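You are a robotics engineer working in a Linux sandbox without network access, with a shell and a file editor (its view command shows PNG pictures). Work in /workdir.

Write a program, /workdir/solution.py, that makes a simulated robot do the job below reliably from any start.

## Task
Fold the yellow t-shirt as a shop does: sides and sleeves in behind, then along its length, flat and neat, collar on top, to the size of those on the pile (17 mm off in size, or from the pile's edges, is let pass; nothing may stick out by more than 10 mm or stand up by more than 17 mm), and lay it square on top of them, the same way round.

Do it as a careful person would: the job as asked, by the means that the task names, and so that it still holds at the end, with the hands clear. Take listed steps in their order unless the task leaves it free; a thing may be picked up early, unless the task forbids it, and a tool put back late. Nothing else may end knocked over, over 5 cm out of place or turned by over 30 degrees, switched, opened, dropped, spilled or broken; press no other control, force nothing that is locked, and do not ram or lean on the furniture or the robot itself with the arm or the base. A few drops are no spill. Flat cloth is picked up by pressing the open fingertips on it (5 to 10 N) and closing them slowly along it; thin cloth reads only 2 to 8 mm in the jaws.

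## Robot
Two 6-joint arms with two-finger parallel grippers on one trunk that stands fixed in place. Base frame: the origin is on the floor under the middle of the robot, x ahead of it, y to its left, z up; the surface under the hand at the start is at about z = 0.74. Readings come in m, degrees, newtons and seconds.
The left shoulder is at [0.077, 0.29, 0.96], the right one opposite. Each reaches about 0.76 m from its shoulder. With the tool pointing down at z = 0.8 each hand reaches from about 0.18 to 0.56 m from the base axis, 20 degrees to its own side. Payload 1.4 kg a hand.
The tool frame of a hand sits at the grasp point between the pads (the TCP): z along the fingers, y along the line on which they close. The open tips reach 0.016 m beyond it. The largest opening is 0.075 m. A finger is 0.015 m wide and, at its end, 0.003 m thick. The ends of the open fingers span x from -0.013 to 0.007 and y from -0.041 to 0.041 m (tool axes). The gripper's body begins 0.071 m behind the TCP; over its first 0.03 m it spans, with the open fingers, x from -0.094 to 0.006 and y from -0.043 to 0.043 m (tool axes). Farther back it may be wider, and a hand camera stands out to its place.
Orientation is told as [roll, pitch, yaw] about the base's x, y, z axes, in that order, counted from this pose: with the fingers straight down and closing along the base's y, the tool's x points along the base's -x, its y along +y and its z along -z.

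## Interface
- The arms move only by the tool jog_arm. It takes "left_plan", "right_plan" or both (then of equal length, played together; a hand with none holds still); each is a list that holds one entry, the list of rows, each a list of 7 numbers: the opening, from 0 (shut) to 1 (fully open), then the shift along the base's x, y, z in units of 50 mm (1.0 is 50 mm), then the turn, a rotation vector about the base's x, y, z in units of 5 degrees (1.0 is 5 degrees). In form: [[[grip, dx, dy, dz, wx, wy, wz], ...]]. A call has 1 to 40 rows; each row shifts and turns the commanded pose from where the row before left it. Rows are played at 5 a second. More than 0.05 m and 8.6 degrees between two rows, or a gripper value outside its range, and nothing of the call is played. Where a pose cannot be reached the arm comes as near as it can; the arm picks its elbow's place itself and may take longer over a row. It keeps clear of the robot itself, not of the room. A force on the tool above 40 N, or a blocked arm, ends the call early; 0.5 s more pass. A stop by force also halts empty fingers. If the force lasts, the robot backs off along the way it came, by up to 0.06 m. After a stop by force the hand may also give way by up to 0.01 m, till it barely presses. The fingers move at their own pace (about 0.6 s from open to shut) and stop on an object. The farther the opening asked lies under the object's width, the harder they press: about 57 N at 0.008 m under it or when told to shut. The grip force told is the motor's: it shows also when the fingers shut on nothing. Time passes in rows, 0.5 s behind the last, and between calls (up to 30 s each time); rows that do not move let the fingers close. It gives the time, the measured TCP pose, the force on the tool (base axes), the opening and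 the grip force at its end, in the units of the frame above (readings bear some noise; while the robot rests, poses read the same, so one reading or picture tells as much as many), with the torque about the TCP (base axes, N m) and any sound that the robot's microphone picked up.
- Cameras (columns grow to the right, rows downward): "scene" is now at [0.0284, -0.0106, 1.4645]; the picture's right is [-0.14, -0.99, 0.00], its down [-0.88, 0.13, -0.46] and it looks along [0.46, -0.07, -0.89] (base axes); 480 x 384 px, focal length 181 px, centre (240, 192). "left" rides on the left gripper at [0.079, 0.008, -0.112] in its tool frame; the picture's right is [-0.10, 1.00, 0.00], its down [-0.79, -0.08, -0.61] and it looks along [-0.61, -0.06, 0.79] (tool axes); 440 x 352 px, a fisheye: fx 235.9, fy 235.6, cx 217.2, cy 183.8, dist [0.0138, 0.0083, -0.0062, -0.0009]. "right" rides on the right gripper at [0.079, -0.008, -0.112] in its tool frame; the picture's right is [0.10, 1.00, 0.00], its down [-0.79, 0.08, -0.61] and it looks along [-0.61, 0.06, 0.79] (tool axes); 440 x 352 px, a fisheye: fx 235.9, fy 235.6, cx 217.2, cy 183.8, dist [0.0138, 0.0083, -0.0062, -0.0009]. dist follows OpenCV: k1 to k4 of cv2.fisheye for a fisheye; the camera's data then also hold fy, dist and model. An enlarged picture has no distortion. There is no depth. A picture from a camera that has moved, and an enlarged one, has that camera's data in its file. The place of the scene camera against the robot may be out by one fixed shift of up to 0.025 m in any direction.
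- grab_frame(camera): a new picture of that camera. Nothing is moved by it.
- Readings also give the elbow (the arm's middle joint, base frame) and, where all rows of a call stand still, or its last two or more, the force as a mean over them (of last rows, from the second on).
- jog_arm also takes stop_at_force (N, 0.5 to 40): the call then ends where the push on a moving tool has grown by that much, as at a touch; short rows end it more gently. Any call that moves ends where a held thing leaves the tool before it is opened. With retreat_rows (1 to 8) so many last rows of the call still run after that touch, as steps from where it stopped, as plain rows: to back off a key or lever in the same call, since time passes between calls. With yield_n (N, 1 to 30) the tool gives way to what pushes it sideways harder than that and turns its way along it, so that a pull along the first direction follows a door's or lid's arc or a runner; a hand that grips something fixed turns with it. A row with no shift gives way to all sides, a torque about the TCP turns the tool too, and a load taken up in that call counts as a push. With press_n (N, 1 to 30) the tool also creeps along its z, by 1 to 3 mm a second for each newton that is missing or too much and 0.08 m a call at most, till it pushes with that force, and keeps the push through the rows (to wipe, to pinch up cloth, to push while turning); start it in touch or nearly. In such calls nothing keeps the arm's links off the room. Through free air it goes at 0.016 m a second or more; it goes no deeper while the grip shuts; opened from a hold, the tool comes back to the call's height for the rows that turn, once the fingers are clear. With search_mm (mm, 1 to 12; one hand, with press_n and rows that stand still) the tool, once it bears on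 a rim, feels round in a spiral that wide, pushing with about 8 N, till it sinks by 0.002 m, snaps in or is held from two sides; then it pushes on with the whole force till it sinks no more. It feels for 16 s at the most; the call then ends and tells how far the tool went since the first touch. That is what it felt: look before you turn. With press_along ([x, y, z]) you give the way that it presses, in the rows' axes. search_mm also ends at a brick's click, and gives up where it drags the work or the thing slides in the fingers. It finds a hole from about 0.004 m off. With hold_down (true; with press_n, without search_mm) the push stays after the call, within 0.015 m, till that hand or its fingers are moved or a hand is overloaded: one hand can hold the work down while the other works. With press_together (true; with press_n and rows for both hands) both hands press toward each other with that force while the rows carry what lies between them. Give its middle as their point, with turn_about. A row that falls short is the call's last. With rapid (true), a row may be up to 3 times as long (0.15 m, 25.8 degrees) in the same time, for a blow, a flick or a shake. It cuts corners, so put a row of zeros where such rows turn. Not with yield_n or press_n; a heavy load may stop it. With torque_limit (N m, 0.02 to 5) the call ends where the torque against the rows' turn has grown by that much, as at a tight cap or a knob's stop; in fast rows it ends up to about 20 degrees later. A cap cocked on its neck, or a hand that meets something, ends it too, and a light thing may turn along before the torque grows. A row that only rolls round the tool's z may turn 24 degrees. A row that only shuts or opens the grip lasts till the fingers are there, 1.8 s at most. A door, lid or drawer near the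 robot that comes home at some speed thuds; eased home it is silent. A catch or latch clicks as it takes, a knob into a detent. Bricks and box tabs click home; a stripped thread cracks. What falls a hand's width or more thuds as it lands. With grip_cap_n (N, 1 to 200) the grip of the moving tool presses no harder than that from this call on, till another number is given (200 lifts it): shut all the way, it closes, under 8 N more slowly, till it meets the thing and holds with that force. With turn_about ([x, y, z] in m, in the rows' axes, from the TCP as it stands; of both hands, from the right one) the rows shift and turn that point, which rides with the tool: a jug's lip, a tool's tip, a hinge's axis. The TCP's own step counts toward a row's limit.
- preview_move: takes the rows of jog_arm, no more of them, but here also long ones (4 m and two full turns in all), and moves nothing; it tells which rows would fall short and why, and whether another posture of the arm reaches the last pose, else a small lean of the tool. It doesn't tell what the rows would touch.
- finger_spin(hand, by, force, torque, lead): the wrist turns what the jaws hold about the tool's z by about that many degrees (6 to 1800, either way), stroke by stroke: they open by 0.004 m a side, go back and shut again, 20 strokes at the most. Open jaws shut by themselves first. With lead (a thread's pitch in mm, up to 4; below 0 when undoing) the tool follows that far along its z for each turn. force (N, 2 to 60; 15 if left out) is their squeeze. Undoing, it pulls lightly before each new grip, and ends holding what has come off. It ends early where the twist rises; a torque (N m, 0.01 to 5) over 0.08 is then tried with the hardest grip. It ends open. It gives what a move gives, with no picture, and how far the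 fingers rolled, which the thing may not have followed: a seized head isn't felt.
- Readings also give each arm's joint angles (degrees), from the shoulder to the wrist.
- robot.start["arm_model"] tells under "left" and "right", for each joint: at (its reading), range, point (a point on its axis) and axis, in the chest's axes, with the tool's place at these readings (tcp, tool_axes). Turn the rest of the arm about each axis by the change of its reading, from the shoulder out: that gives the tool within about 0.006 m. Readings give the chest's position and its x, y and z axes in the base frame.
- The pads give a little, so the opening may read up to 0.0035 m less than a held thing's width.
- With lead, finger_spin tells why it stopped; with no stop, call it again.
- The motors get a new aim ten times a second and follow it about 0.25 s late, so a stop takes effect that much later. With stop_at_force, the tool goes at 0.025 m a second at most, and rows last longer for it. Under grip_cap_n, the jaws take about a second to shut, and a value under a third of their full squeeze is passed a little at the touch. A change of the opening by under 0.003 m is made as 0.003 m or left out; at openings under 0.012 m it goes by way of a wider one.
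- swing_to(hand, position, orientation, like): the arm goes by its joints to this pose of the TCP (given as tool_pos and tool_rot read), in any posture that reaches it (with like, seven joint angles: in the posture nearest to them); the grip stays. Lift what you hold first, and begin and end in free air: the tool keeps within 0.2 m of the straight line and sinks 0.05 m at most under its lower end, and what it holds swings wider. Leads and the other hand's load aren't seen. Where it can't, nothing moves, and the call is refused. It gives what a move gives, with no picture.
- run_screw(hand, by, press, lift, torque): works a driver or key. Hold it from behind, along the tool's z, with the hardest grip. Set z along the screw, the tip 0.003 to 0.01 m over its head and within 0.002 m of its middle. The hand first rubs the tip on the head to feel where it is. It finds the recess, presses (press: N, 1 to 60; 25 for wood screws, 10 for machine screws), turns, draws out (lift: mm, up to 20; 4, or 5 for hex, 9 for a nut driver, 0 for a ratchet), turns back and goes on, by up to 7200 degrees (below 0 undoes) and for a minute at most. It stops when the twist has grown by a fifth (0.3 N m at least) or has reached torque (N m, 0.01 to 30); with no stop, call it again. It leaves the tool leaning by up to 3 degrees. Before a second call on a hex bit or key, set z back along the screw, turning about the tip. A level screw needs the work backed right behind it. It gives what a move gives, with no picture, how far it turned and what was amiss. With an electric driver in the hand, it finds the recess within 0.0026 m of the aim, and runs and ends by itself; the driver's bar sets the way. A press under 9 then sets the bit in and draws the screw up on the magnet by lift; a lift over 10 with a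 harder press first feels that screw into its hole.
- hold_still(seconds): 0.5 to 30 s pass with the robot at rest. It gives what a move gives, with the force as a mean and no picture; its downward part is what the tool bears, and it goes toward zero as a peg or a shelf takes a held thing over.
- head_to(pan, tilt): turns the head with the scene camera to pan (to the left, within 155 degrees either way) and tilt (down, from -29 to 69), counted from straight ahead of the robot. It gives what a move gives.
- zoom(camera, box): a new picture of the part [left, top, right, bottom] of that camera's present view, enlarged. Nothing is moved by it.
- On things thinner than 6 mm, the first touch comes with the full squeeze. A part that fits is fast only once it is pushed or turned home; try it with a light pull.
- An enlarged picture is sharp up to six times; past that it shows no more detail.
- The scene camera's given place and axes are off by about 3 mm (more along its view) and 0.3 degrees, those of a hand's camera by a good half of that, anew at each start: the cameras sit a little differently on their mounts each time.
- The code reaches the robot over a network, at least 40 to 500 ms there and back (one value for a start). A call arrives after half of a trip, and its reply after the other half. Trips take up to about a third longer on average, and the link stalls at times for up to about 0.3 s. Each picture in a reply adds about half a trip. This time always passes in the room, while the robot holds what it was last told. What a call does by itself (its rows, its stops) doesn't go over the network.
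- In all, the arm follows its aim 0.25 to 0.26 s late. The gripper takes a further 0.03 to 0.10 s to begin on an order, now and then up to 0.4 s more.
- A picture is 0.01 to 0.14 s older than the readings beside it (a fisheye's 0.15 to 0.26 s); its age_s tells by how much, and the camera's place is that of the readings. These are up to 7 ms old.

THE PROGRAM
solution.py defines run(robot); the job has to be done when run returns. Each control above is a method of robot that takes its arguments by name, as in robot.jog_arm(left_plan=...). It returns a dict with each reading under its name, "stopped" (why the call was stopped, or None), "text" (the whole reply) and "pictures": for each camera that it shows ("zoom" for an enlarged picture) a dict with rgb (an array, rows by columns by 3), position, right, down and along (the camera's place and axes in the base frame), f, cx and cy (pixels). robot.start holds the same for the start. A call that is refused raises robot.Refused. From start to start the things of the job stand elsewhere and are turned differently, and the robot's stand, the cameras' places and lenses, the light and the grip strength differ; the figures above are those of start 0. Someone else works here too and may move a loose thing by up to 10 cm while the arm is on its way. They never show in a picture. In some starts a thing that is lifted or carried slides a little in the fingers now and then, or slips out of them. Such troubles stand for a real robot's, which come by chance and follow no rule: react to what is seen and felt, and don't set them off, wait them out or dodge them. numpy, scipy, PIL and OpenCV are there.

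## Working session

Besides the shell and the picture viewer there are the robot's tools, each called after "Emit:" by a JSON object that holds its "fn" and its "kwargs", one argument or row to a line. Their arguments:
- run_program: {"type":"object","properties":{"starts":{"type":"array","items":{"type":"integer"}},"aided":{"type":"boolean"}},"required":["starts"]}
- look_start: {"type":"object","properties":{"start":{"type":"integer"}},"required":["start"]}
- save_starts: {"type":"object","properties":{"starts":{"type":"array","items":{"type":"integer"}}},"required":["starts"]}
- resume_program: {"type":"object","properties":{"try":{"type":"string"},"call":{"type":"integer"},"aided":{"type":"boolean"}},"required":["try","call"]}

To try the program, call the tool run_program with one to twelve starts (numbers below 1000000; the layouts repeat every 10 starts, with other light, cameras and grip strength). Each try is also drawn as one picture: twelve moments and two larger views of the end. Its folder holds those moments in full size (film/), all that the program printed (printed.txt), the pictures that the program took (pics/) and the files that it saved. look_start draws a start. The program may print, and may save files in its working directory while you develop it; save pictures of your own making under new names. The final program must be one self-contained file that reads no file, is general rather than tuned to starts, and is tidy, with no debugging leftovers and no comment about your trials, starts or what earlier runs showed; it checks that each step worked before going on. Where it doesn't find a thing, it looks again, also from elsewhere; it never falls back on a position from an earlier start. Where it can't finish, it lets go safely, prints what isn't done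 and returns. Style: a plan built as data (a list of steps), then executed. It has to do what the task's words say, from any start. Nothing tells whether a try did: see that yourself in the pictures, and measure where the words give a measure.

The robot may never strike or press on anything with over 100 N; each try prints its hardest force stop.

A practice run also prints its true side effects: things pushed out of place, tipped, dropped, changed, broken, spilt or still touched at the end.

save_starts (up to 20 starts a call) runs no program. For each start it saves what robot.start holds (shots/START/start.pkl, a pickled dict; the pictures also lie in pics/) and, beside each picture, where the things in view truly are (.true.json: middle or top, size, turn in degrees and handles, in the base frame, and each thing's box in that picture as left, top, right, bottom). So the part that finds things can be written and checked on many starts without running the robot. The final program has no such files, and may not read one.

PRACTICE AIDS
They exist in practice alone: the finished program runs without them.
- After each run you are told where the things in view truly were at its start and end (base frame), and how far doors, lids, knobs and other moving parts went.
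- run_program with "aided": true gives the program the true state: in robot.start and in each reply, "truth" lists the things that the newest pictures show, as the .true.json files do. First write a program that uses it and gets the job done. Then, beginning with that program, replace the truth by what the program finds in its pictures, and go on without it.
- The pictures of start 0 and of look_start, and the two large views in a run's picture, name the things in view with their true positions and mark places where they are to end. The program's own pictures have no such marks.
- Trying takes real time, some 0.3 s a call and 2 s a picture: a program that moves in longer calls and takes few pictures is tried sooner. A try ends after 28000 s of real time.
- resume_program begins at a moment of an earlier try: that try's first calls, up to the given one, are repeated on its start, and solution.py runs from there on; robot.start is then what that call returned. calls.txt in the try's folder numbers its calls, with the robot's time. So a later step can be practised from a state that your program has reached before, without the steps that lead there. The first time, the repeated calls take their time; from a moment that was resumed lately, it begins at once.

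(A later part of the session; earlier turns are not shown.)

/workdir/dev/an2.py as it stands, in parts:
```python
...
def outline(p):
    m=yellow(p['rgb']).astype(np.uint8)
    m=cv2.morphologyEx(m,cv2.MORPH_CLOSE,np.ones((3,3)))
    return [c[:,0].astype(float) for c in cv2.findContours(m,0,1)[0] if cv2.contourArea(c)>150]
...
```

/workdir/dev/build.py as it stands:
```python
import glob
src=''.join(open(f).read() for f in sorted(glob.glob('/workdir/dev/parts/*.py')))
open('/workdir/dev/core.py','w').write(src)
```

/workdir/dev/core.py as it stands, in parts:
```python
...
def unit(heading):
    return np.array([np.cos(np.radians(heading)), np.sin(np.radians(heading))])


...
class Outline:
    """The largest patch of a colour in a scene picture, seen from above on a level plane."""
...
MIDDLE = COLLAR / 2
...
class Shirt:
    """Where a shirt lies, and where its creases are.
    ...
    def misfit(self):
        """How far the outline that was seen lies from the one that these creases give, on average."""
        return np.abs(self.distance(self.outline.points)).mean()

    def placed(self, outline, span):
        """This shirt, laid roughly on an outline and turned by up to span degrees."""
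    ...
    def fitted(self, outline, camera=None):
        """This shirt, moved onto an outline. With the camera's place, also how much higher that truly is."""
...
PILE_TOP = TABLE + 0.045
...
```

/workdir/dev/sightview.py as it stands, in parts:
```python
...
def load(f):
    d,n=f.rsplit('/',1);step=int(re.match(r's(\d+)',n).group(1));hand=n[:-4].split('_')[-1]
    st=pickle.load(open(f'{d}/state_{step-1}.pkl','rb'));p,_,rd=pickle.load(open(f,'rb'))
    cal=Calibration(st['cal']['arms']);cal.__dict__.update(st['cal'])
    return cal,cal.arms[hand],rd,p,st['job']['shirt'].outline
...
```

```bash
cd /workdir; cat dev/fitview.py; cat dev/mont.py; cat dev/dry.py; cat dev/alongs.py
```

```text
# fitview.py run_dir:state ... : ortho of the last outline with the fitted model
import sys,glob,pickle;sys.path.insert(0,'/workdir/dev')
from core import *
o=dict(c=3,s=1.0,w=.6,h=.6,k=0,m=1);ims=[]
for a in sys.argv[1:]:
    if a[1]=='=': o[a[0]]=float(a[2:]);continue
    for f in sorted(glob.glob(a)):
        st=pickle.load(open(f,'rb'));S=st['job']['pile' if o['k'] else 'shirt'];O=S.outline
        c=(O.points.min(0)+O.points.max(0))/2;r=.001/o['s']
        X,Y=np.meshgrid(np.arange(c[0]+o['h']/2,c[0]-o['h']/2,-r),np.arange(c[1]+o['w']/2,c[1]-o['w']/2,-r),indexing='ij')
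        im=cv2.remap(O.rgb,((X-O.low[0])/O.cell).astype('f4'),((Y-O.low[1])/O.cell).astype('f4'),cv2.INTER_CUBIC)[...,::-1].copy()
        if o['m']:
            d=S.distance(np.c_[X[::2,::2].ravel(),Y[::2,::2].ravel()]).reshape(X[::2,::2].shape)
            im[::2,::2][np.abs(d)<r]=(0,0,255)
        t=f.split('/');lab=t[-2].split('start')[-1]+' '+t[-1][:-4]
        cv2.putText(im,lab,(4,16),0,0.55,(0,0,0),3);cv2.putText(im,lab,(4,16),0,0.55,(255,255,255),1);ims.append(im)
cols=int(o['c']);h=max(i.shape[0] for i in ims);w=max(i.shape[1] for i in ims)
M=np.zeros((-(-len(ims)//cols)*h,cols*w,3),np.uint8)
for k,im in enumerate(ims): M[k//cols*h:k//cols*h+im.shape[0],k%cols*w:k%cols*w+im.shape[1]]=im
cv2.imwrite('/workdir/dev/m.png',M);print(M.shape)
import sys,glob,cv2,numpy as np,os
args=sys.argv[1:]
cols=3;sc=1.0
fs=[]
for a in args:
    if a.startswith('c='): cols=int(a[2:])
    elif a.startswith('s='): sc=float(a[2:])
    else: fs+=sorted(glob.glob(a))
ims=[]
for f in fs:
    im=cv2.imread(f)
    im=cv2.resize(im,None,fx=sc,fy=sc,interpolation=cv2.INTER_AREA if sc<1 else cv2.INTER_CUBIC)
    t=f.split('/');lab=(t[-2].split('start')[-1]+' ' if len(t)>1 else '')+t[-1][:-4]
    cv2.putText(im,lab,(4,14),0,0.5,(0,0,0),3);cv2.putText(im,lab,(4,14),0,0.5,(255,255,255),1)
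    ims.append(im)
h=max(i.shape[0] for i in ims);w=max(i.shape[1] for i in ims)
rows=-(-len(ims)//cols)
M=np.zeros((rows*h,cols*w,3),np.uint8)
for k,im in enumerate(ims):
    M[k//cols*h:k//cols*h+im.shape[0],k%cols*w:k%cols*w+im.shape[1]]=im
cv2.imwrite('/workdir/dev/m.png',M)
print(len(ims),M.shape)
# dry run: fake robot, reports reach / clearance margins of every move
import sys;sys.path.insert(0,'/workdir/dev')
import build,core,pickle
from core import *
def box(x,y,z,n=4): return np.array([[a,b,c] for a in np.linspace(*x,n) for b in np.linspace(*y,n) for c in np.linspace(*z,n)])
HANDPTS=np.vstack([box((-.006,.094),(-.043,.043),(.087,.12)),box((-.1,-.065),(-.022,.022),(.108,.148),3),box((.014,.074),(-.03,.03),(.12,.2),3),box((-.007,.013),(-.01,.01),(.0,.08),2)])
def body_points(arm,q):
    tip,R,_=arm.forward(q);P=HANDPTS@R.T+tip
    a=turn('z',q[0]);b=a@turn('y',q[1]);c=b@turn('y',q[2]);d=c@turn('y',q[3])
    p2=arm.shoulder+.02*a[:,0]+UPPER_ARM*b[:,2];p3=p2+c@FOREARM;p4=p3-WRIST*d[:,2]
    L=np.vstack([np.linspace(arm.shoulder,p2,6),np.linspace(p2,p3,7),np.linspace(p3,p4,3)])
    return P,L
def margins(arms,qs,pile=None):
    from scipy.spatial.distance import cdist
    B={h:body_points(arms[h],qs[h]) for h in qs};m={}
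    for h,(P,L) in B.items():
        q=np.degrees(qs[h])
        m[h[0]+'plate']=min(np.maximum(P[:,0]-.17,P[:,2]-.85).min(),np.maximum(L[-1,0]-.21,L[-1,2]-.89))*1000
        if pile is not None:
            l=np.abs((P[:-8,:2]-pile.middle)@np.array([unit(pile.axis),unit(pile.axis+90)]).T)-[.125,.105]
            m[h[0]+'pile']=np.maximum(l.max(1),P[:-8,2]-PT[0]).min()*1000
        m[h[0]+'table']=(P[:-8,2].min()-.74)*1000
        m[h[0]+'J6']=118-abs(q[5]);m[h[0]+'J5']=90-abs(q[4]);m[h[0]+'J4']=min(178+q[3],5-q[3])
    (P,L),(Q,M)=B['left'],B['right']
    m['hands']=min(cdist(P,Q).min(),cdist(P,M).min()-.04,cdist(L,Q).min()-.04,cdist(L,M).min()-.115)*1000
    return m
PT=[.791]
class FakeOutline:
    level=.746;colour=yellow;points=None;area=1;mask=np.ones(1)
    def area_beyond(s,o): return 0
    def inset(s,p,*a): return p
class Fake:
    class Refused(Exception): pass
    def __init__(s,start): s.start=start;s.t=0
    def jog_arm(s,**k):
        n=len([v for kk,v in k.items() if 'plan' in kk][0][0]);s.t+=n*.2+.7
        A=s.job.body.arms;r={'stopped':None,'text':''}
        for h,a in A.items():
            tip,R,_=a.forward(a.q);r[h+'_tool_pos']=tip+R@TIP_TO_TCP;r[h+'_tool_rot']=Rotation.from_matrix(R).as_euler('xyz',degrees=True);r[h+'_opening']=.003;r[h+'_grasp_force']=50
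        return r
    def head_to(s,**k): pass
    def grab_frame(s,camera): return {'pictures':{camera:None}}
def make(start):
    st=pickle.load(open(f'/workdir/shots/{start}/start.pkl','rb'))
    import json,glob
    T={t['name']:t for t in json.load(open(glob.glob(f'/workdir/shots/{start+10*(start==4)}/pics/*scene*.true.json')[0]))['things']}
    f=Fake(st);job=Job(f);f.job=job
    y=T['yellow t-shirt'];C=np.array(y['own_corners'])[:,:2];o=(C[0]+C[1])/2;u=np.array(y['neck'][:2])-o;u/=np.linalg.norm(u)
    job.shirt=Shirt(o+u*MIDDLE,heading_of(u))
    g=T['folded green t-shirt'];h=g['yaw']+90
    job.pile=Shirt(np.array(g['centre'][:2])-unit(h)*(COLLAR-.1145-MIDDLE),h,{'left':(.0945,.0945),'right':(.0945,.0945),'end':(.223,.223)})
    job.body.calibration.sight=lambda *a:True
    job.shirt.outline=FakeOutline()
    def look(*a):
        job.body.park();job.shirt=job.hoped or job.shirt;job.hoped=None;return job.shirt
    job.look_at_shirt=look
    job.body.close_up=lambda *a:(None,job.shirt.outline);Shirt.followed=lambda s,*a:s
    job.body.tip=lambda h:np.array(job.body.pose(h)[:3])
    def lookp():
        p=job.body.pose('right');l=sys._getframe(1).f_locals
        if 'fingers' in l:
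            m=pushed(l['board'],l['way'],l['bend'])[:2];job.pushes.append((l['board'].copy(),l['way'],l['bend']));job.pile=replace(job.pile,centre=job.pile.centre+m-job.pile.middle)
            if job.verbose: print('   pile',m.round(3),round(job.pile.axis),'lever',round(l['lever'],3))
        job.body.park();return job.pile
    job.look_at_pile=lookp;job.pushes=[];job.drift=lambda:0.0
    job.pile.outline=FakeOutline()
    def after(st):
        if st.action is Job.fold_length:
            job.shirt.centre=job.at-[.402-MIDDLE,0];print('   fold end',job.at.round(3)) if job.verbose else 0
        if st.action is Job.push_pile:
            pass
        if st.action is Job.lay_on_pile: PT[0]=.826
        if st.action is Job.smooth: PT[0]=.791
    def let_go(a,old=job.let_go):
        job.at=np.mean([job.body.pose(h).xy for h in HANDS],0);old(a)
    job.let_go=let_go
    job.fake_after=after
    rec={h:[] for h in HANDS}
    for h,a in job.body.arms.items():
        def row(p,a=a,h=h,old=a.row):
            r=old(p);rec[h].append((a.q.copy(),np.degrees(Rotation.from_matrix(a.forward(a.q)[1]@p.attitude.T).magnitude())));return r
        a.row=row
    old=job.body.move;job.worst={}
    def move(w,*a,**k):
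        for h in rec: rec[h].clear()
        old(w,*a,**k);A=job.body.arms;M={}
        for i in range(max(map(len,rec.values()))):
            m=margins(A,{h:rec[h][i][0] if rec[h] else A[h].q for h in rec},None if sys._getframe(1).f_code.co_name=='push_pile' and i>7 else job.pile)
            for h in rec: m[h[0]+'lean']=-rec[h][i][1] if rec[h] else 0
            for kk,v in m.items():
                if v<M.get(kk,(1e9,))[0]: M[kk]=(v,i)
        for kk,v in M.items(): job.worst[kk]=min(job.worst.get(kk,1e9),v[0])
        if job.verbose: print(f'     {sys._getframe(1).f_code.co_name:12s} n={i+1:3d}',' '.join(f'{kk}={v[0]:.0f}@{v[1]}' for kk,v in M.items() if v[0]<(-.5 if 'lean' in kk else 12 if 'J' in kk else 35)))
    job.body.move=move
    return job,f
if __name__=='__main__':
    for a in sys.argv[2:]: exec(a)
    starts=eval(sys.argv[1]);W={}
    for start in starts:
        job,f=make(start);job.verbose=len(starts)==1
        job.body.park()
        for i,st in enumerate(PLAN[1:]):
            if job.verbose: print(st.what,f'{f.t:.0f}')
            job.worst={}
            if st.action is Job.smooth: job.shirt.outline.points=np.array([job.shirt.at(u,v) for u,v in[(0,.12),(.4,.12),(0,-.12),(.38,-.12)]])
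            st.action(job,**st.settings)
            if st.action is Job.push_pile:
                for _ in range(5):
                    if st.fault(job,**st.settings): st.action(job,**st.settings)
                gap=min(job.shirt.distance(np.array([pushed(b,w*t,k)[:2]+a*unit(pushed(b,w*t,k)[2])+c*unit(pushed(b,w*t,k)[2]+90) for t in np.linspace(0,1,20) for a in(-.125,.135) for c in (-.105,0,.115)])).min() for b,w,k in job.pushes)
                print(start,'pushes',[(round(w,2),round(k,1)) for _,w,k in job.pushes],'end',(np.r_[job.pile.middle*1e3,job.pile.axis]-job.station(st.settings.get('goal'))*[1e3,1e3,1]).round(),'gap',round(gap*1e3),st.fault(job,**st.settings));job.pushes=[]
            if hasattr(job,'fake_after'): job.fake_after(st)
            for k,v in job.worst.items():
                if v<W.setdefault(st.what,{}).get(k,(1e9,))[0]: W[st.what][k]=(v,start)
    for w,M in W.items(): print(w,':',' '.join(f'{kk}={v[0]:.0f}#{v[1]}' for kk,v in M.items() if v[0]<(-.5 if 'lean' in kk else 12 if 'J' in kk else 35)))
    print('time',f.t)
import re,glob,pickle,numpy as np,sys
sys.path.insert(0,'/workdir/dev')
from core import *
np.set_printoptions(precision=1,suppress=True,linewidth=200)
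num=lambda f:int(f.split('_')[-2])
R=[]
for d in sorted(sum((glob.glob(a) for a in sys.argv[1:]),[])):
    if not glob.glob(d+'/state_11.pkl'): continue
    t=open(d+'/log.txt').read();n=int(re.findall(r'(\d+) drift',t)[-1])
    st=pickle.load(open(d+'/state_11.pkl','rb'))['job'];pile=st['pile'];fin=st['shirt']
    L0=pickle.load(open(d+'/state_10.pkl','rb'))['job']['shirt'].length
    p,T,_=pickle.load(open(d+f'/s11_{n:03d}_zoom.pkl','rb'))
    A=np.array([unit(pile.axis),unit(pile.axis+90)])
    O=Outline(p,deep_yellow,pile.middle-.2,pile.middle+.25,PILE_TOP+.015,.001);al,ac=A@(O.points-pile.middle).T
    far=np.median(al[(abs(ac)<.075)&(al>al.max()-.035)])
    near=np.percentile(al[abs(ac)<.03],5)
    G=Outline(p,green,pile.middle-.2,pile.middle+.25,PILE_TOP,.001);ga,gc=A@(G.points-pile.middle).T;gn=np.percentile(ga[abs(gc)<.05],5)
    pa,pc=A@(pile.outline.points-pile.middle).T;gn0=np.percentile(pa[abs(pc)<.05],5)
    fa,fc=A@(fin.outline.points-pile.middle).T;fnear=np.percentile(fa[abs(fc)<.05],5);ffar=np.median(fa[(abs(fc)<.075)&(fa>fa.max()-.035)])
    l=re.search(r'TRUTH 11.*',t)[0];box=np.array(eval(re.search(r'box=(\[\[.*?\]\])',l)[1]));neck=eval(re.search(r'neck=(\[.*?\])',l)[1])[0];hem=np.mean(eval(re.search(r'hem=(\[\[.*?\]\])',l)[1]),0)[0]
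    tn=np.sort(box[:,0])[:2].mean()
    r=np.r_[np.array([L0,far,al.max(),near,gn0,gn-gn0,fnear,ffar])*1e3,tn,neck,hem];R.append(r)
    print(d[-13:-10],d[-4:],'L0 %.0f far %.0f max %.0f near %.0f gn0 %.0f gslide %.0f | fnear %.0f ffar %.0f | true near %.0f neck %.0f hem %.0f'%tuple(r))
R=np.array(R);print(R.mean(0),'\n',R.std(0))
for nm,y in(('fnear',R[:,6]),('ffar',R[:,7]),('fmid',(R[:,6]+R[:,7])/2)):
    print(nm,'sd',y.std().round(1),*[f'{k}:{(y-R[:,i]).std():.1f}' for k,i in(('far',1),('max',2),('near',3))],'both',(y-(R[:,1]+R[:,3])/2).std().round(1))
```

```bash
cd /workdir; cat > dev/laidbias.py <<'E'
import re,glob,pickle,numpy as np,sys
sys.path.insert(0,'/workdir/dev')
from core import *
np.set_printoptions(precision=1,suppress=True,linewidth=200)
def T_(T,k): return [t for t in T if k in t['name']][0]
rows=[]
for d in sorted(sum((glob.glob(a) for a in sys.argv[1:]),[])):
    if not glob.glob(d+'/state_12.pkl'): continue
    # reference: green at home, est - truth
    f=sorted(glob.glob(d+'/s9_*zoom.pkl'))[0];p,T,_=pickle.load(open(f,'rb'));g=T_(T,'green')
    st=pickle.load(open(d+'/state_12.pkl','rb'))['job'];home=st['home']
    off=home[:2]-np.array(g['centre'][:2]);dh=home[2]-(g['yaw']+90)
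    print(d[-4:],'home est-true',off*1e3,round(dh,1),'names',[t['name'] for t in T] if not rows else '')
    for f in sorted(glob.glob(d+'/s12_*zoom.pkl'))[1::2]:
        p,T,_=pickle.load(open(f,'rb'));g=T_(T,'green');y=T_(T,'yellow');c=np.array(g['centre'][:2])+off;h=g['yaw']+90
        r=[c[1]]
        for lv in(.022,.033,.04):
            O=Outline(p,deep_yellow,c-.2,c+.2,PILE_TOP+lv,.001)
            guess=Shirt(np.zeros(2),h,{"left":(.09,.09),"right":(.09,.09),"end":(MIDDLE,MIDDLE)})
            s,_=guess.placed(O,30).fitted(O)
            r+=[*(s.middle-c)*1e3,s.axis-h]
        r+=list((np.array(y['centre'][:2])-g['centre'][:2])*1e3)
        rows.append(r);print('    ',np.array(r)*np.r_[1000,np.ones(len(r)-1)])
R=np.array(rows)
for a,b in((-1,-.37),(-.37,-.2),(-.2,1)):
    m=(R[:,0]>a)&(R[:,0]<=b);print(a,b,m.sum(),R[m,1:].mean(0),R[m,1:].std(0))
E
python dev/laidbias.py 'runs/041*'
```

```text
1100 home est-true [ 10.1 -19. ] 1.1 names ['yellow t-shirt', 'folded green t-shirt', 'folded blue t-shirt', 'linen board']
     [-261.    -1.8   -3.1    3.2   -7.9    1.4    3.   -12.2    4.1    3.   -10.    -4. ]
     [-436.     0.6   -5.9    3.4   -7.1    1.2    3.3  -12.3    5.8    3.3  -10.    -5. ]
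1101 home est-true [-15.9  -0.9] 1.0 names 
     [-204.9    0.2    2.1    4.3   -6.     5.8    4.2   -9.5    7.7    4.   -11.     2. ]
     [-292.9   -0.1    2.8    4.3   -6.3    7.5    4.5  -10.4   10.6    4.4  -10.     4. ]
     [-366.9    0.1    2.8    4.1   -6.5    8.8    4.1  -10.6   12.8    4.1  -11.     2. ]
1102 home est-true [  9.3 -11.1] 0.8 names 
     [-263.1   -0.4   -5.1    4.3   -7.4   -0.8    4.4  -11.2    2.1    4.3  -12.    -6. ]
     [-439.1   -2.5   -3.7    2.3  -11.6    3.     2.2  -15.9    6.2    3.9  -12.    -6. ]
1103 home est-true [-4.5 -2.7] 1.7 names 
     [-203.7   10.3    2.7    2.7    3.9    6.1    2.7   -0.2    8.2    2.6   -1.     2. ]
     [-178.7   10.5    2.5    2.8    4.4    5.5    2.8    0.3    7.3    2.8    0.     1. ]
     [-356.7    9.7   -3.8    2.6    2.     2.5    2.6   -1.1    5.7    2.5    1.     1. ]
1104 home est-true [-4.2 11.9] 0.9 names 
     [-214.1   13.2    2.3    1.     5.7    5.5    0.8    2.4    8.1    1.1   -1.     1. ]
     [-386.1   10.4   -4.3    0.4    3.3    2.1    0.4   -1.1    6.2    0.4   -1.     1. ]
1105 home est-true [-5.8 15.7] 1.1 names 
     [-201.3   -1.9   -2.8    2.5   -8.     0.6    2.5  -11.8    2.9    2.4  -11.     2. ]
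     [-366.3   -1.7   -3.7    3.    -8.3    2.4    3.2  -12.5    6.3    3.1  -11.     3. ]
1106 home est-true [-13.9  -5.8] 0.4 names 
     [-211.8    6.7    0.2    3.9    0.6    1.3    3.7   -5.2    6.3    3.4  -11.    -8. ]
     [-192.8    5.9    1.4    3.5   -0.3    4.9    4.    -2.4    5.5    4.3  -11.    -7. ]
     [-371.8   -0.9   -0.9    3.3   -7.3    5.3    3.3  -11.7    9.2    3.4  -13.     0. ]
1107 home est-true [ 8.3 10.9] 1.5 names 
     [-150.1    7.    -3.6    3.     0.3   -1.2    3.3   -3.8    0.6    3.3   -2.    -5. ]
     [-277.1    3.9   -7.3    3.2   -3.9   -2.5    3.2   -8.8    0.5    3.2   -4.    -4. ]
     [-246.1    3.4   -6.1    3.2   -4.2   -2.1    3.2   -9.1    0.6    3.1   -5.    -3. ]
     [-409.1    0.4   -5.9    1.7   -7.1    0.9    1.7  -11.7    5.2    1.6   -6.     0. ]
1108 home est-true [-15.3   4.1] -0.0 names 
     [-246.9    5.9   -1.9    4.     0.3    2.1    3.8   -3.2    4.9    3.7   -6.    -1. ]
     [-427.9    4.    -4.3    4.1   -2.     2.9    4.    -6.1    7.2    4.1   -7.    -1. ]
1109 home est-true [4.  6.2] 0.4 names 
     [-248.8    9.2   -0.2    1.6    2.4    3.9    1.5   -2.1    6.6    1.5   -2.    -3. ]
     [-424.8    9.8   -1.7    1.2    0.8    5.2    1.4   -4.6    9.9    1.2   -2.    -3. ]
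     [-306.8    6.3   -2.4    0.9   -1.8    2.7    0.6   -7.1    5.9    0.8   -3.    -2. ]
     [-328.8    4.9   -3.2    0.8   -2.7    2.5    0.8   -8.     6.     0.7   -3.    -2. ]
     [-428.8    7.2   -3.7    1.2   -1.     3.4    1.1   -6.5    8.     1.2   -2.    -3. ]
     [-401.8    7.8   -2.5    1.3   -0.5    4.     1.5   -5.9    8.5    1.2   -2.    -3. ]
     [-247.8    9.3    0.3    1.1    1.9    4.3    1.2   -2.9    6.9    1.2   -1.    -2. ]
     [-329.8    7.    -2.2    1.    -0.7    3.2    1.2   -5.4    6.7    1.2   -2.    -2. ]
     [-427.8   10.1   -2.5    2.     2.     4.6    2.1   -3.5    9.1    2.    -1.    -4. ]
1116 home est-true [-15.5  -9.5] 0.6 names 
     [-234.5    8.5    0.6    4.1    0.1    2.3    4.4   -3.2    5.5    5.   -10.    -7. ]
     [-396.5    3.    -1.5    2.1   -5.1    4.5    1.9   -9.8    9.6    2.3  -12.     0. ]
1117 home est-true [-3.7 19.5] 1.3 names Traceback (most recent call last):
  File "/workdir/dev/laidbias.py", line 15, in <module>
    p,T,_=pickle.load(open(f,'rb'));g=T_(T,'green');y=T_(T,'yellow');c=np.array(g['centre'][:2])+off;h=g['yaw']+90
                                      ~~^^^^^^^^^^^
  File "/workdir/dev/laidbias.py", line 5, in T_
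    def T_(T,k): return [t for t in T if k in t['name']][0]
                        ~~~~~~~~~~~~~~~~~~~~~~~~~~~~~~~~^^^
IndexError: list index out of range
```

```bash
cd /workdir; for d in runs/041*; do echo -n "${d: -4} "; grep -h 'drift' $d/log.txt | tr '\n' ' '; grep -h 'TRUTH 11' $d/log.txt | sed 's/.*sides/sides/; s/top=0.8[0-9]* green/green/'; done; for d in runs/041*; do echo -n "${d: -4} ";  awk '/## 11/,/## 12/' $d/log.txt | grep -E ' (pile|shirt) m=' | sed 's/left=.*W=/W=/' | tr '\n' '|' | cut -c1-330; echo; done; python - <<'E'
import json,glob
print(json.dumps(json.load(open(glob.glob('/workdir/shots/3/pics/*scene*.true.json')[0])),indent=0).replace('\n',' ')[:3000])
E
```

```text
1100   100 drift -6.8 sides=[187. 176. 196. 196.] green=[378. -60.] h=10 blue=[13, 10] yellow=[-10, 0] box=[[-105, 88], [-106, -88], [90, -96], [81, 99]] hem=[[84, 15], [85, -16]] neck=[98, -5] top=0.824
1101   117 drift 4.4 sides=[203. 174. 189. 192.] green=[379. -64.] h=10 blue=[13, 10] yellow=[-10, 5] box=[[-110, 82], [-103, -91], [86, -88], [91, 104]] hem=[[93, 35], [89, -6]] neck=[96, 7] top=0.825
1102   110 drift -7.2 sides=[209. 173. 206. 167.] green=[371. -58.] h=10 blue=[14, 10] yellow=[-13, -1] box=[[-117, 80], [-108, -94], [97, -76], [92, 90]] hem=[[91, 22], [82, -13]] neck=[89, 10] top=0.822
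1103   100 drift 0.9 sides=[188. 165. 200. 190.] green=[382. -62.] h=11 blue=[17, 10] yellow=[0, 2] box=[[-97, 82], [-100, -83], [100, -93], [90, 97]] hem=[[97, 9], [100, -21]] neck=[107, 1] top=0.823
1104   100 drift -5.1 sides=[205. 162. 206. 172.] green=[376. -64.] h=11 blue=[23, 10] yellow=[-1, 2] box=[[-102, 79], [-97, -83], [109, -79], [103, 93]] hem=[[102, 26], [103, -14]] neck=[106, 0] top=0.824
1105   117 drift -3.9 sides=[198. 180. 194. 190.] green=[383. -59.] h=10 blue=[16, 10] yellow=[-10, 4] box=[[-110, 88], [-105, -92], [90, -91], [88, 99]] hem=[[90, 31], [83, -5]] neck=[90, 8] top=0.822
1106   101 drift -2.8 sides=[206. 164. 205. 165.] green=[379. -54.] h=13 blue=[13, 9] yellow=[-13, 2] box=[[-112, 73], [-98, -90], [106, -67], [92, 97]] hem=[[95, 18], [91, -6]] neck=[90, 1] top=0.823
1107   116 drift -7.4 sides=[194. 168. 196. 181.] green=[363. -54.] h=12 blue=[20, 7] yellow=[-6, -2] box=[[-105, 80], [-101, -88], [94, -90], [89, 92]] hem=[[86, 10], [92, -11]] neck=[100, -1] top=0.826
1108   117 drift -0.4 sides=[191. 167. 194. 184.] green=[368. -66.] h=8 blue=[18, 9] yellow=[-7, 0] box=[[-104, 80], [-100, -87], [94, -91], [87, 93]] hem=[[84, 6], [90, -28]] neck=[98, 14] top=0.823
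1109   125 drift -2.7 sides=[208. 177. 208. 166.] green=[373. -71.] h=8 blue=[19, 9] yellow=[-3, -1] box=[[-104, 84], [-99, -92], [109, -76], [104, 90]] hem=[[95, 10], [98, -15]] neck=[101, -1] top=0.823
1116   101 drift -12.7 sides=[212. 173. 217. 166.] green=[384. -57.] h=12 blue=[15, 8] yellow=[-12, 1] box=[[-113, 81], [-107, -92], [108, -68], [98, 98]] hem=[[98, 29], [95, -3]] neck=[85, -4] top=0.823
1117   118 drift 2.7 sides=[192. 165. 201. 184.] green=[369. -56.] h=11 blue=[14, 9] yellow=[-13, 1] box=[[-113, 78], [-109, -87], [93, -84], [77, 99]] hem=[[84, 21], [81, -2]] neck=[95, 4] top=0.823
1100    91 pile m=[385.1 -76.1] h=11.1 ax=10.6 W=176 L=223 res=1.3 out=4.7 in=-7.4 top 0.774|   93 shirt m=[688.3  -9.6] h=11.7 ax=10.6 W=187 L=219 res=1.8 out=8.5 in=-7.7 top 0.774|  105 shirt m=[385.  -78.5] h=10.1 ax=11.8 W=190 L=215 res=1.7 out=9.6 in=-6.4 top 0.824|

1101   107 pile m=[361.2 -63.2] h=10.7 ax=10.4 W=176 L=221 res=1.3 out=6.2 in=-7.1 top 0.776|  109 shirt m=[668.4  -3. ] h=3.6 ax=7.4 W=183 L=223 res=1.4 out=10.2 in=-12.7 top 0.776|  123 shirt m=[363.1 -60.5] h=10.4 ax=12.7 W=189 L=219 res=1.3 out=5.2 in=-7.2 top 0.825|

1102   101 pile m=[381.2 -66.6] h=11.1 ax=11.3 W=176 L=222 res=1.3 out=4.9 in=-7.2 top 0.775|  103 shirt m=[687.8   2.4] h=11.2 ax=10.8 W=183 L=221 res=1.8 out=9.6 in=-9.6 top 0.775|  115 shirt m=[378.  -71.2] h=10.3 ax=14.2 W=188 L=217 res=1.6 out=8.8 in=-12.6 top 0.822|

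1103    91 pile m=[381.3 -62.5] h=12.5 ax=11.7 W=176 L=225 res=1.3 out=2.6 in=-7.6 top 0.773|   93 shirt m=[681.8   2. ] h=12.6 ax=14.3 W=182 L=219 res=2.8 out=27.9 in=-6.2 top 0.773|  105 shirt m=[385.8 -62.7] h=15.8 ax=12.8 W=185 L=219 res=1.4 out=6.4 in=-10.2 top 0.823|

1104    91 pile m=[383.  -49.5] h=11.4 ax=11.2 W=176 L=222 res=1.3 out=5.4 in=-7.1 top 0.779|   93 shirt m=[687.3  12.7] h=12.6 ax=10.6 W=178 L=223 res=2.0 out=8.2 in=-12.3 top 0.779|  105 shirt m=[383.8 -50.6] h=11.2 ax=11.5 W=183 L=218 res=1.5 out=6.2 in=-10.0 top 0.824|

1105   108 pile m=[380.  -41.5] h=11.3 ax=11.3 W=176 L=223 res=1.3 out=3.7 in=-6.9 top 0.782|  110 shirt m=[676.5  19.7] h=14.6 ax=10.9 W=183 L=225 res=1.5 out=12.5 in=-8.6 top 0.782|  122 shirt m=[374.5 -44.6] h=10.3 ax=11.7 W=189 L=213 res=1.6 out=9.6 in=-8.3 top 0.822|

1106    91 pile m=[368.2 -57.9] h=13.0 ax=13.6 W=176 L=223 res=1.3 out=3.1 in=-7.6 top 0.777|   93 shirt m=[668.9  -0.3] h=11.9 ax=10.7 W=178 L=217 res=1.7 out=5.5 in=-13.4 top 0.777|  107 shirt m=[370.2 -58.5] h=15.1 ax=16.1 W=180 L=220 res=2.1 out=5.6 in=-14.6 top 0.823|

1107   107 pile m=[376.2 -43.8] h=13.7 ax=13.4 W=176 L=222 res=1.3 out=5.4 in=-7.6 top 0.781|  109 shirt m=[684.7  12. ] h=8.8 ax=9.6 W=180 L=217 res=2.1 out=14.2 in=-6.8 top 0.781|  121 shirt m=[373.3 -48. ] h=16.6 ax=14.5 W=179 L=211 res=1.4 out=11.2 in=-4.7 top 0.826|

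1108   107 pile m=[359.8 -58.3] h=9.1 ax=8.6 W=176 L=222 res=1.3 out=5.8 in=-6.9 top 0.783|  109 shirt m=[656.1  -8.5] h=8.0 ax=7.5 W=181 L=223 res=1.7 out=10.5 in=-10.3 top 0.783|  123 shirt m=[358.1 -61. ] h=12.6 ax=10.8 W=184 L=215 res=1.7 out=8.8 in=-8.6 top 0.823|

1109   116 pile m=[383.7 -61.3] h=9.0 ax=8.6 W=176 L=222 res=1.3 out=6.0 in=-7.9 top 0.774|  118 shirt m=[677.3  -9.2] h=10.4 ax=8.2 W=188 L=218 res=1.5 out=10.9 in=-6.2 top 0.774|  130 shirt m=[385.2 -63.2] h=7.8 ax=9.1 W=189 L=218 res=1.3 out=3.7 in=-6.8 top 0.823|

1116    91 pile m=[372.1 -62.8] h=13.5 ax=12.7 W=176 L=224 res=1.3 out=2.6 in=-8.0 top 0.774|   93 shirt m=[666.2  -4. ] h=10.0 ax=12.1 W=186 L=220 res=1.4 out=7.4 in=-10.8 top 0.774|  107 shirt m=[373.5 -65.1] h=12.1 ax=13.2 W=189 L=224 res=2.0 out=8.8 in=-15.1 top 0.823|

1117   108 pile m=[367.  -37.9] h=11.6 ax=11.5 W=176 L=221 res=1.3 out=6.1 in=-7.2 top 0.775|  110 shirt m=[672.8  25.3] h=13.7 ax=10.7 W=178 L=217 res=1.9 out=17.0 in=-7.3 top 0.775|  124 shirt m=[365.7 -39.3] h=16.3 ax=14.0 W=182 L=216 res=1.4 out=8.3 in=-10.5 top 0.823|

{ "time_s": 0.0, "things": [ { "name": "yellow t-shirt", "centre": [ 0.497, 0.124, 0.742 ], "corners": [ [ 0.257, 0.278, 0.742 ], [ 0.274, -0.055, 0.742 ], [ 0.625, -0.123, 0.743 ], [ 0.599, 0.381, 0.743 ] ], "top_z": 0.748, "own_corners": [ [ 0.274, -0.055, 0.742 ], [ 0.257, 0.278, 0.742 ], [ 0.599, 0.381, 0.743 ], [ 0.625, -0.123, 0.743 ] ], "lies_open": 1.0, "neck": [ 0.7, 0.134, 0.742 ], "box": [ 209, 135, 311, 225 ] }, { "name": "folded green t-shirt", "centre": [ 0.451, -0.359, 0.78 ], "size": [ 0.189, 0.229, 0.021 ], "yaw": -102.0, "tilt": 0, "foot_top_z": [ 0.77, 0.791 ], "box": [ 341, 183, 397, 243 ] }, { "name": "folded blue t-shirt", "centre": [ 0.46, -0.36, 0.759 ], "size": [ 0.189, 0.229,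 0.021 ], "yaw": -105.0, "tilt": 0, "foot_top_z": [ 0.747, 0.771 ], "box": [ 337, 184, 377, 242 ] }, { "name": "linen board", "centre": [ 0.457, -0.355, 0.744 ], "size": [ 0.22, 0.26, 0.009 ], "yaw": -104.0, "tilt": 0, "foot_top_z": [ 0.74, 0.749 ], "box": [ 327, 177, 385, 252 ] } ] }
```

```bash
cd /workdir; cp -r dev/parts dev/parts_041; cat > dev/checks.py <<'E'
import re,glob,pickle,numpy as np,sys
sys.path.insert(0,'/workdir/dev')
from core import *
np.set_printoptions(precision=1,suppress=True,linewidth=200)
R=[]
for d in sorted(sum((glob.glob(a) for a in sys.argv[1:]),[])):
    if not glob.glob(d+'/state_11.pkl'): continue
    S={i:pickle.load(open(d+f'/state_{i}.pkl','rb'))['job'] for i in(0,2,3,5,6,7,8,10,11)}
    p=S[3]['pile'];cr=(p.width+.013-np.array([.02,0]))/2
    r=np.r_[S[0]['shirt'].misfit(),S[0]['pile'].misfit(),S[2]['shirt'].misfit(),S[3]['shirt'].creases['left']-cr,S[3]['shirt'].misfit(),S[5]['shirt'].creases['right']-cr,S[5]['shirt'].misfit(),S[6]['shirt'].misfit(),
      S[7]['shirt'].length-p.length,S[7]['shirt'].width-p.width,S[7]['shirt'].misfit(),S[11]['shirt'].middle-S[11]['pile'].middle,S[11]['shirt'].length-p.length,S[11]['shirt'].width-p.width,S[11]['shirt'].misfit()]*1e3
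    R.append(r);print(d[5:8],d[-4:],r)
R=np.array(R);print('mf0 mfp mf2 | L-cr(2) mf3 | R-cr(2) mf5 mf6 | dL dW mf7 | dm(2) dL dW mf11');print(R.mean(0),R.std(0),R.min(0),R.max(0),sep='\n')
E
python dev/checks.py 'runs/041*' 'runs/036*'
```

```text
036 1080 [  0.7   1.6   1.2  -1.4 -11.2   1.1  -1.4  -1.4   0.8   1.5  -0.9   1.1   1.   -7.2  -3.    5.7  -0.2   2.9]
036 1081 [  0.8   1.5   2.4 -11.4   5.7   1.5  14.4 -14.9   1.7   1.9   2.6   7.9   1.5  -4.1   0.7  11.4  16.7   4.1]
036 1082 [  0.7   1.6   2.1  -0.    0.1   0.9   4.8 -12.9   0.6   1.   -6.1   7.6   1.   -4.8   1.8  -3.6  24.1   2.3]
036 1083 [ 0.7  1.3  1.5 -2.4 -7.5  0.8  5.   1.9  0.7  1.1 -4.8  2.7  1.1  2.3 -0.6 -3.7  8.1  1.8]
036 1084 [ 0.7  1.4  1.4 -1.9 -8.1  0.8  6.4  3.1  0.8  1.1 -3.3  6.1  1.9 -6.9  5.5 -7.1 18.7  2.8]
036 1085 [ 0.6  1.5  2.6 -0.3 -3.4  1.  -1.  -2.4  0.7  1.3 -3.7  8.6  1.3  4.5 -1.9 -1.   7.6  1.7]
036 1086 [ 0.7  1.4  1.6 -4.3 -4.7  0.9  8.6  1.6  1.   1.2 -5.9  4.4  1.6 -1.8 -3.9 -0.3  9.3  2.7]
036 1087 [  0.7   1.1   1.3  -6.    7.9   0.9   3.2 -15.    0.9   1.4  -5.4   3.9   1.8  -0.1  -0.2   0.2   8.4   1.9]
036 1088 [  0.6   1.6   2.7   1.1   2.    0.7   3.1 -15.5   0.6   0.9  -7.3   7.3   1.8  -4.2   2.2  -3.2  10.2   2.1]
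036 1089 [ 0.7  1.7  1.6 -2.2 -8.1  0.9  4.2  4.4  0.8  1.1 -4.1  7.8  1.9  6.7 -0.2 -4.7  9.6  2.1]
036 1090 [  0.8   1.6   1.2   2.5  -6.    0.9  -2.1  -1.6   1.1   1.1 -12.    1.3   1.8  -0.5  -0.9   1.2   9.7   1.9]
036 1091 [ 0.7  1.5  4.8  5.5 -6.8  1.3 -0.4 -3.7  0.7  1.3 -2.8  5.4  1.9  3.9  0.7  3.2  9.1  2.2]
041 1100 [ 0.7  1.6  1.6 -4.5 -7.8  0.8  9.   5.6  0.8  1.3 -4.1  8.7  1.6 -0.1 -2.4 -8.8 11.3  1.7]
041 1101 [ 0.6  1.5  1.9 -7.   1.1  0.9 11.8 -4.2  0.7  1.2 -4.3  6.6  1.5  1.9  2.7 -3.5 11.6  1.3]
041 1102 [ 0.9  1.7  3.1 -4.6  2.3  1.6  3.  -9.1  1.1  1.5 -3.8  8.8  1.7 -3.2 -4.6 -5.8 11.8  1.6]
041 1103 [ 0.8  1.3  2.4 -4.  -6.   1.  -0.9  5.7  0.7  1.4 -6.7  5.3  2.5  4.5 -0.3 -6.3  7.8  1.4]
041 1104 [ 0.7  1.4  1.1 -5.1 -4.3  1.   4.  -0.3  0.9  1.3 -1.5  2.4  1.7  0.8 -1.  -5.7  6.3  1.5]
041 1105 [ 0.6  1.5  1.7 -6.9  3.   1.   5.4 -8.1  0.9  1.2 -1.3  6.5  1.6 -5.5 -3.1 -8.8 12.1  1.6]
041 1106 [ 0.6  1.4  1.2  1.7  2.1  0.8 -2.8 -7.   0.7  0.9 -8.   1.2  1.7  2.  -0.6 -3.8  3.5  2.1]
041 1107 [  0.8   1.1   1.9  -4.2  -4.1   0.9   1.2   0.5   0.8   1.3  -9.2   5.4   1.9  -2.9  -4.2 -14.    4.2   1.4]
041 1108 [  0.6   1.5   3.5  -2.4   2.9   0.9  -6.3 -12.6   0.6   0.9  -2.5   2.5   1.4  -1.7  -2.7  -7.    5.9   1.7]
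041 1109 [ 0.7  1.7  1.6 -3.7 -1.   1.3 -0.2  0.5  0.8  1.3 -4.1  7.6  1.3  1.5 -1.9 -3.5 10.5  1.3]
041 1116 [ 0.6  1.5  1.1 -3.2  1.6  1.   3.7  0.4  1.3  1.5 -4.5  9.3  1.4  1.4 -2.3  0.9 11.5  2. ]
041 1117 [ 0.7  1.1  1.6 -6.9 -1.4  0.8  9.3 -2.2  0.7  1.3 -6.6  3.9  1.9 -1.3 -1.4 -8.6  7.1  1.4]
mf0 mfp mf2 | L-cr(2) mf3 | R-cr(2) mf5 mf6 | dL dW mf7 | dm(2) dL dW mf11
[ 0.7  1.5  2.  -3.  -2.2  1.   3.4 -3.6  0.8  1.2 -4.6  5.5  1.6 -0.6 -0.9 -3.2  9.8  2. ]
[0.1 0.2 0.9 3.5 4.9 0.2 4.8 6.6 0.2 0.2 2.9 2.6 0.3 3.7 2.3 5.2 4.9 0.6]
[  0.6   1.1   1.1 -11.4 -11.2   0.7  -6.3 -15.5   0.6   0.9 -12.    1.1   1.   -7.2  -4.6 -14.   -0.2   1.3]
[ 0.9  1.7  4.8  5.5  7.9  1.6 14.4  5.7  1.7  1.9  2.6  9.3  2.5  6.7  5.5 11.4 24.1  4.1]
```

```bash
cd /workdir; cat > dev/extent.py <<'E'
import re,glob,pickle,numpy as np,sys
sys.path.insert(0,'/workdir/dev')
from core import *
np.set_printoptions(precision=0,suppress=True,linewidth=200)
R=[]
def ext(O,c,h):
    A=np.array([unit(h),unit(h+90)]);a,b=A@(O.points-c).T
    return np.r_[a.min(),a.max(),b.min(),b.max()]
def minrect(O):
    (cx,cy),(w,h),ang=cv2.minAreaRect(O.points.astype('f4')*1000);return sorted([w,h])
for d in sorted(sum((glob.glob(a) for a in sys.argv[1:]),[])):
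    if not glob.glob(d+'/state_11.pkl'): continue
    s=pickle.load(open(d+'/state_11.pkl','rb'))['job'];p=s['pile'];y=s['shirt']
    g=ext(p.outline,p.middle,p.axis);e=ext(y.outline,p.middle,p.axis);o=ext(y.outline,y.middle,y.axis)
    a,b=np.array([unit(y.axis),unit(y.axis+90)])@(y.outline.points-y.middle).T
    prof=[np.ptp(b[abs(a-k)<.004]) if (abs(a-k)<.004).any() else 0 for k in(-.085,-.06,-.03,0,.03,.06,.085)]
    a,b=np.array([unit(p.axis),unit(p.axis+90)])@(p.outline.points-p.middle).T
    gp=[np.ptp(b[abs(a-k)<.004]) for k in(-.085,-.06,-.03,0,.03,.06,.085)]
    r=np.r_[g*1e3,e*1e3,(o[1]-o[0])*1e3,(o[3]-o[2])*1e3,minrect(y.outline),minrect(p.outline),np.array(prof)*1e3,np.array(gp)*1e3];R.append(r)
    print(d[5:8],d[-4:],'green',r[:4],'yellow',r[4:8],'own LW',r[8:10],'rect',r[10:12],'grect',r[12:14],'prof',r[14:21])
R=np.array(R);print(R.mean(0),R.std(0),sep='\n')
E
python dev/extent.py 'runs/041*'
```

```text
041 1100 green [-114.  109.  -91.   91.] yellow [-111.  106. -103.  101.] own LW [215. 204.] rect [204. 213.] grect [181. 224.] prof [182. 179. 183. 191. 196. 202. 202.]
041 1101 green [-113.  109.  -90.   91.] yellow [-111.  109.  -96.  103.] own LW [218. 194.] rect [194. 218.] grect [181. 223.] prof [186. 189. 190. 191. 191. 191. 192.]
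041 1102 green [-113.  110.  -91.   91.] yellow [-114.  100. -101.  103.] own LW [217. 202.] rect [204. 214.] grect [181. 224.] prof [177. 179. 183. 189. 193. 200. 196.]
041 1103 green [-115.  109.  -91.   91.] yellow [-106.  112.  -99.   99.] own LW [218. 198.] rect [198. 218.] grect [181. 224.] prof [174. 174. 179. 185. 191. 196. 195.]
041 1104 green [-113.  109.  -90.   91.] yellow [-110.  104.  -99.   97.] own LW [214. 196.] rect [196. 214.] grect [181. 223.] prof [171. 172. 177. 184. 190. 195. 193.]
041 1105 green [-114.  109.  -90.   91.] yellow [-117.   99.  -99.   98.] own LW [216. 196.] rect [196. 215.] grect [181. 223.] prof [185. 189. 187. 188. 191. 196. 194.]
041 1106 green [-114.  109.  -91.   91.] yellow [-111.  105.  -94.   96.] own LW [213. 188.] rect [187. 213.] grect [181. 223.] prof [172. 173. 182. 185. 184. 186. 167.]
041 1107 green [-113.  109.  -91.   91.] yellow [-113.  103.  -98.   93.] own LW [214. 191.] rect [191. 212.] grect [181. 222.] prof [173. 172. 174. 179. 184. 189. 188.]
041 1108 green [-113.  110.  -91.   91.] yellow [-115.  102.  -97.   98.] own LW [214. 197.] rect [197. 212.] grect [182. 222.] prof [176. 176. 181. 185. 190. 193. 193.]
041 1109 green [-113.  109.  -90.   91.] yellow [-109.  107.  -99.   97.] own LW [217. 196.] rect [196. 217.] grect [182. 222.] prof [183. 184. 186. 190. 193. 196. 191.]
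041 1116 green [-114.  108.  -91.   91.] yellow [-113.  104. -101.   97.] own LW [216. 198.] rect [197. 215.] grect [181. 223.] prof [183. 184. 188. 186. 191. 196. 173.]
041 1117 green [-113.  110.  -90.   91.] yellow [-112.  107.  -94.   98.] own LW [216. 192.] rect [192. 216.] grect [181. 223.] prof [174. 175. 178. 185. 187. 191. 188.]
[-114.  109.  -91.   91. -112.  105.  -98.   98.  216.  196.  196.  215.  181.  223.  178.  179.  182.  187.  190.  194.  189.  171.  173.  176.  178.  180.  180.  180.]
[ 0.  0.  0.  0.  3.  4.  3.  3.  2.  4.  5.  2.  0.  1.  5.  6.  5.  3.  3.  4. 10.  0.  0.  1.  0.  0.  0.  0.]
```

```bash
cd /workdir; python dev/fitview.py c=4 s=1.3 w=.27 h=.3 m=0 'runs/041*/state_11.pkl'
```

```text
(1173, 1404, 3)
```

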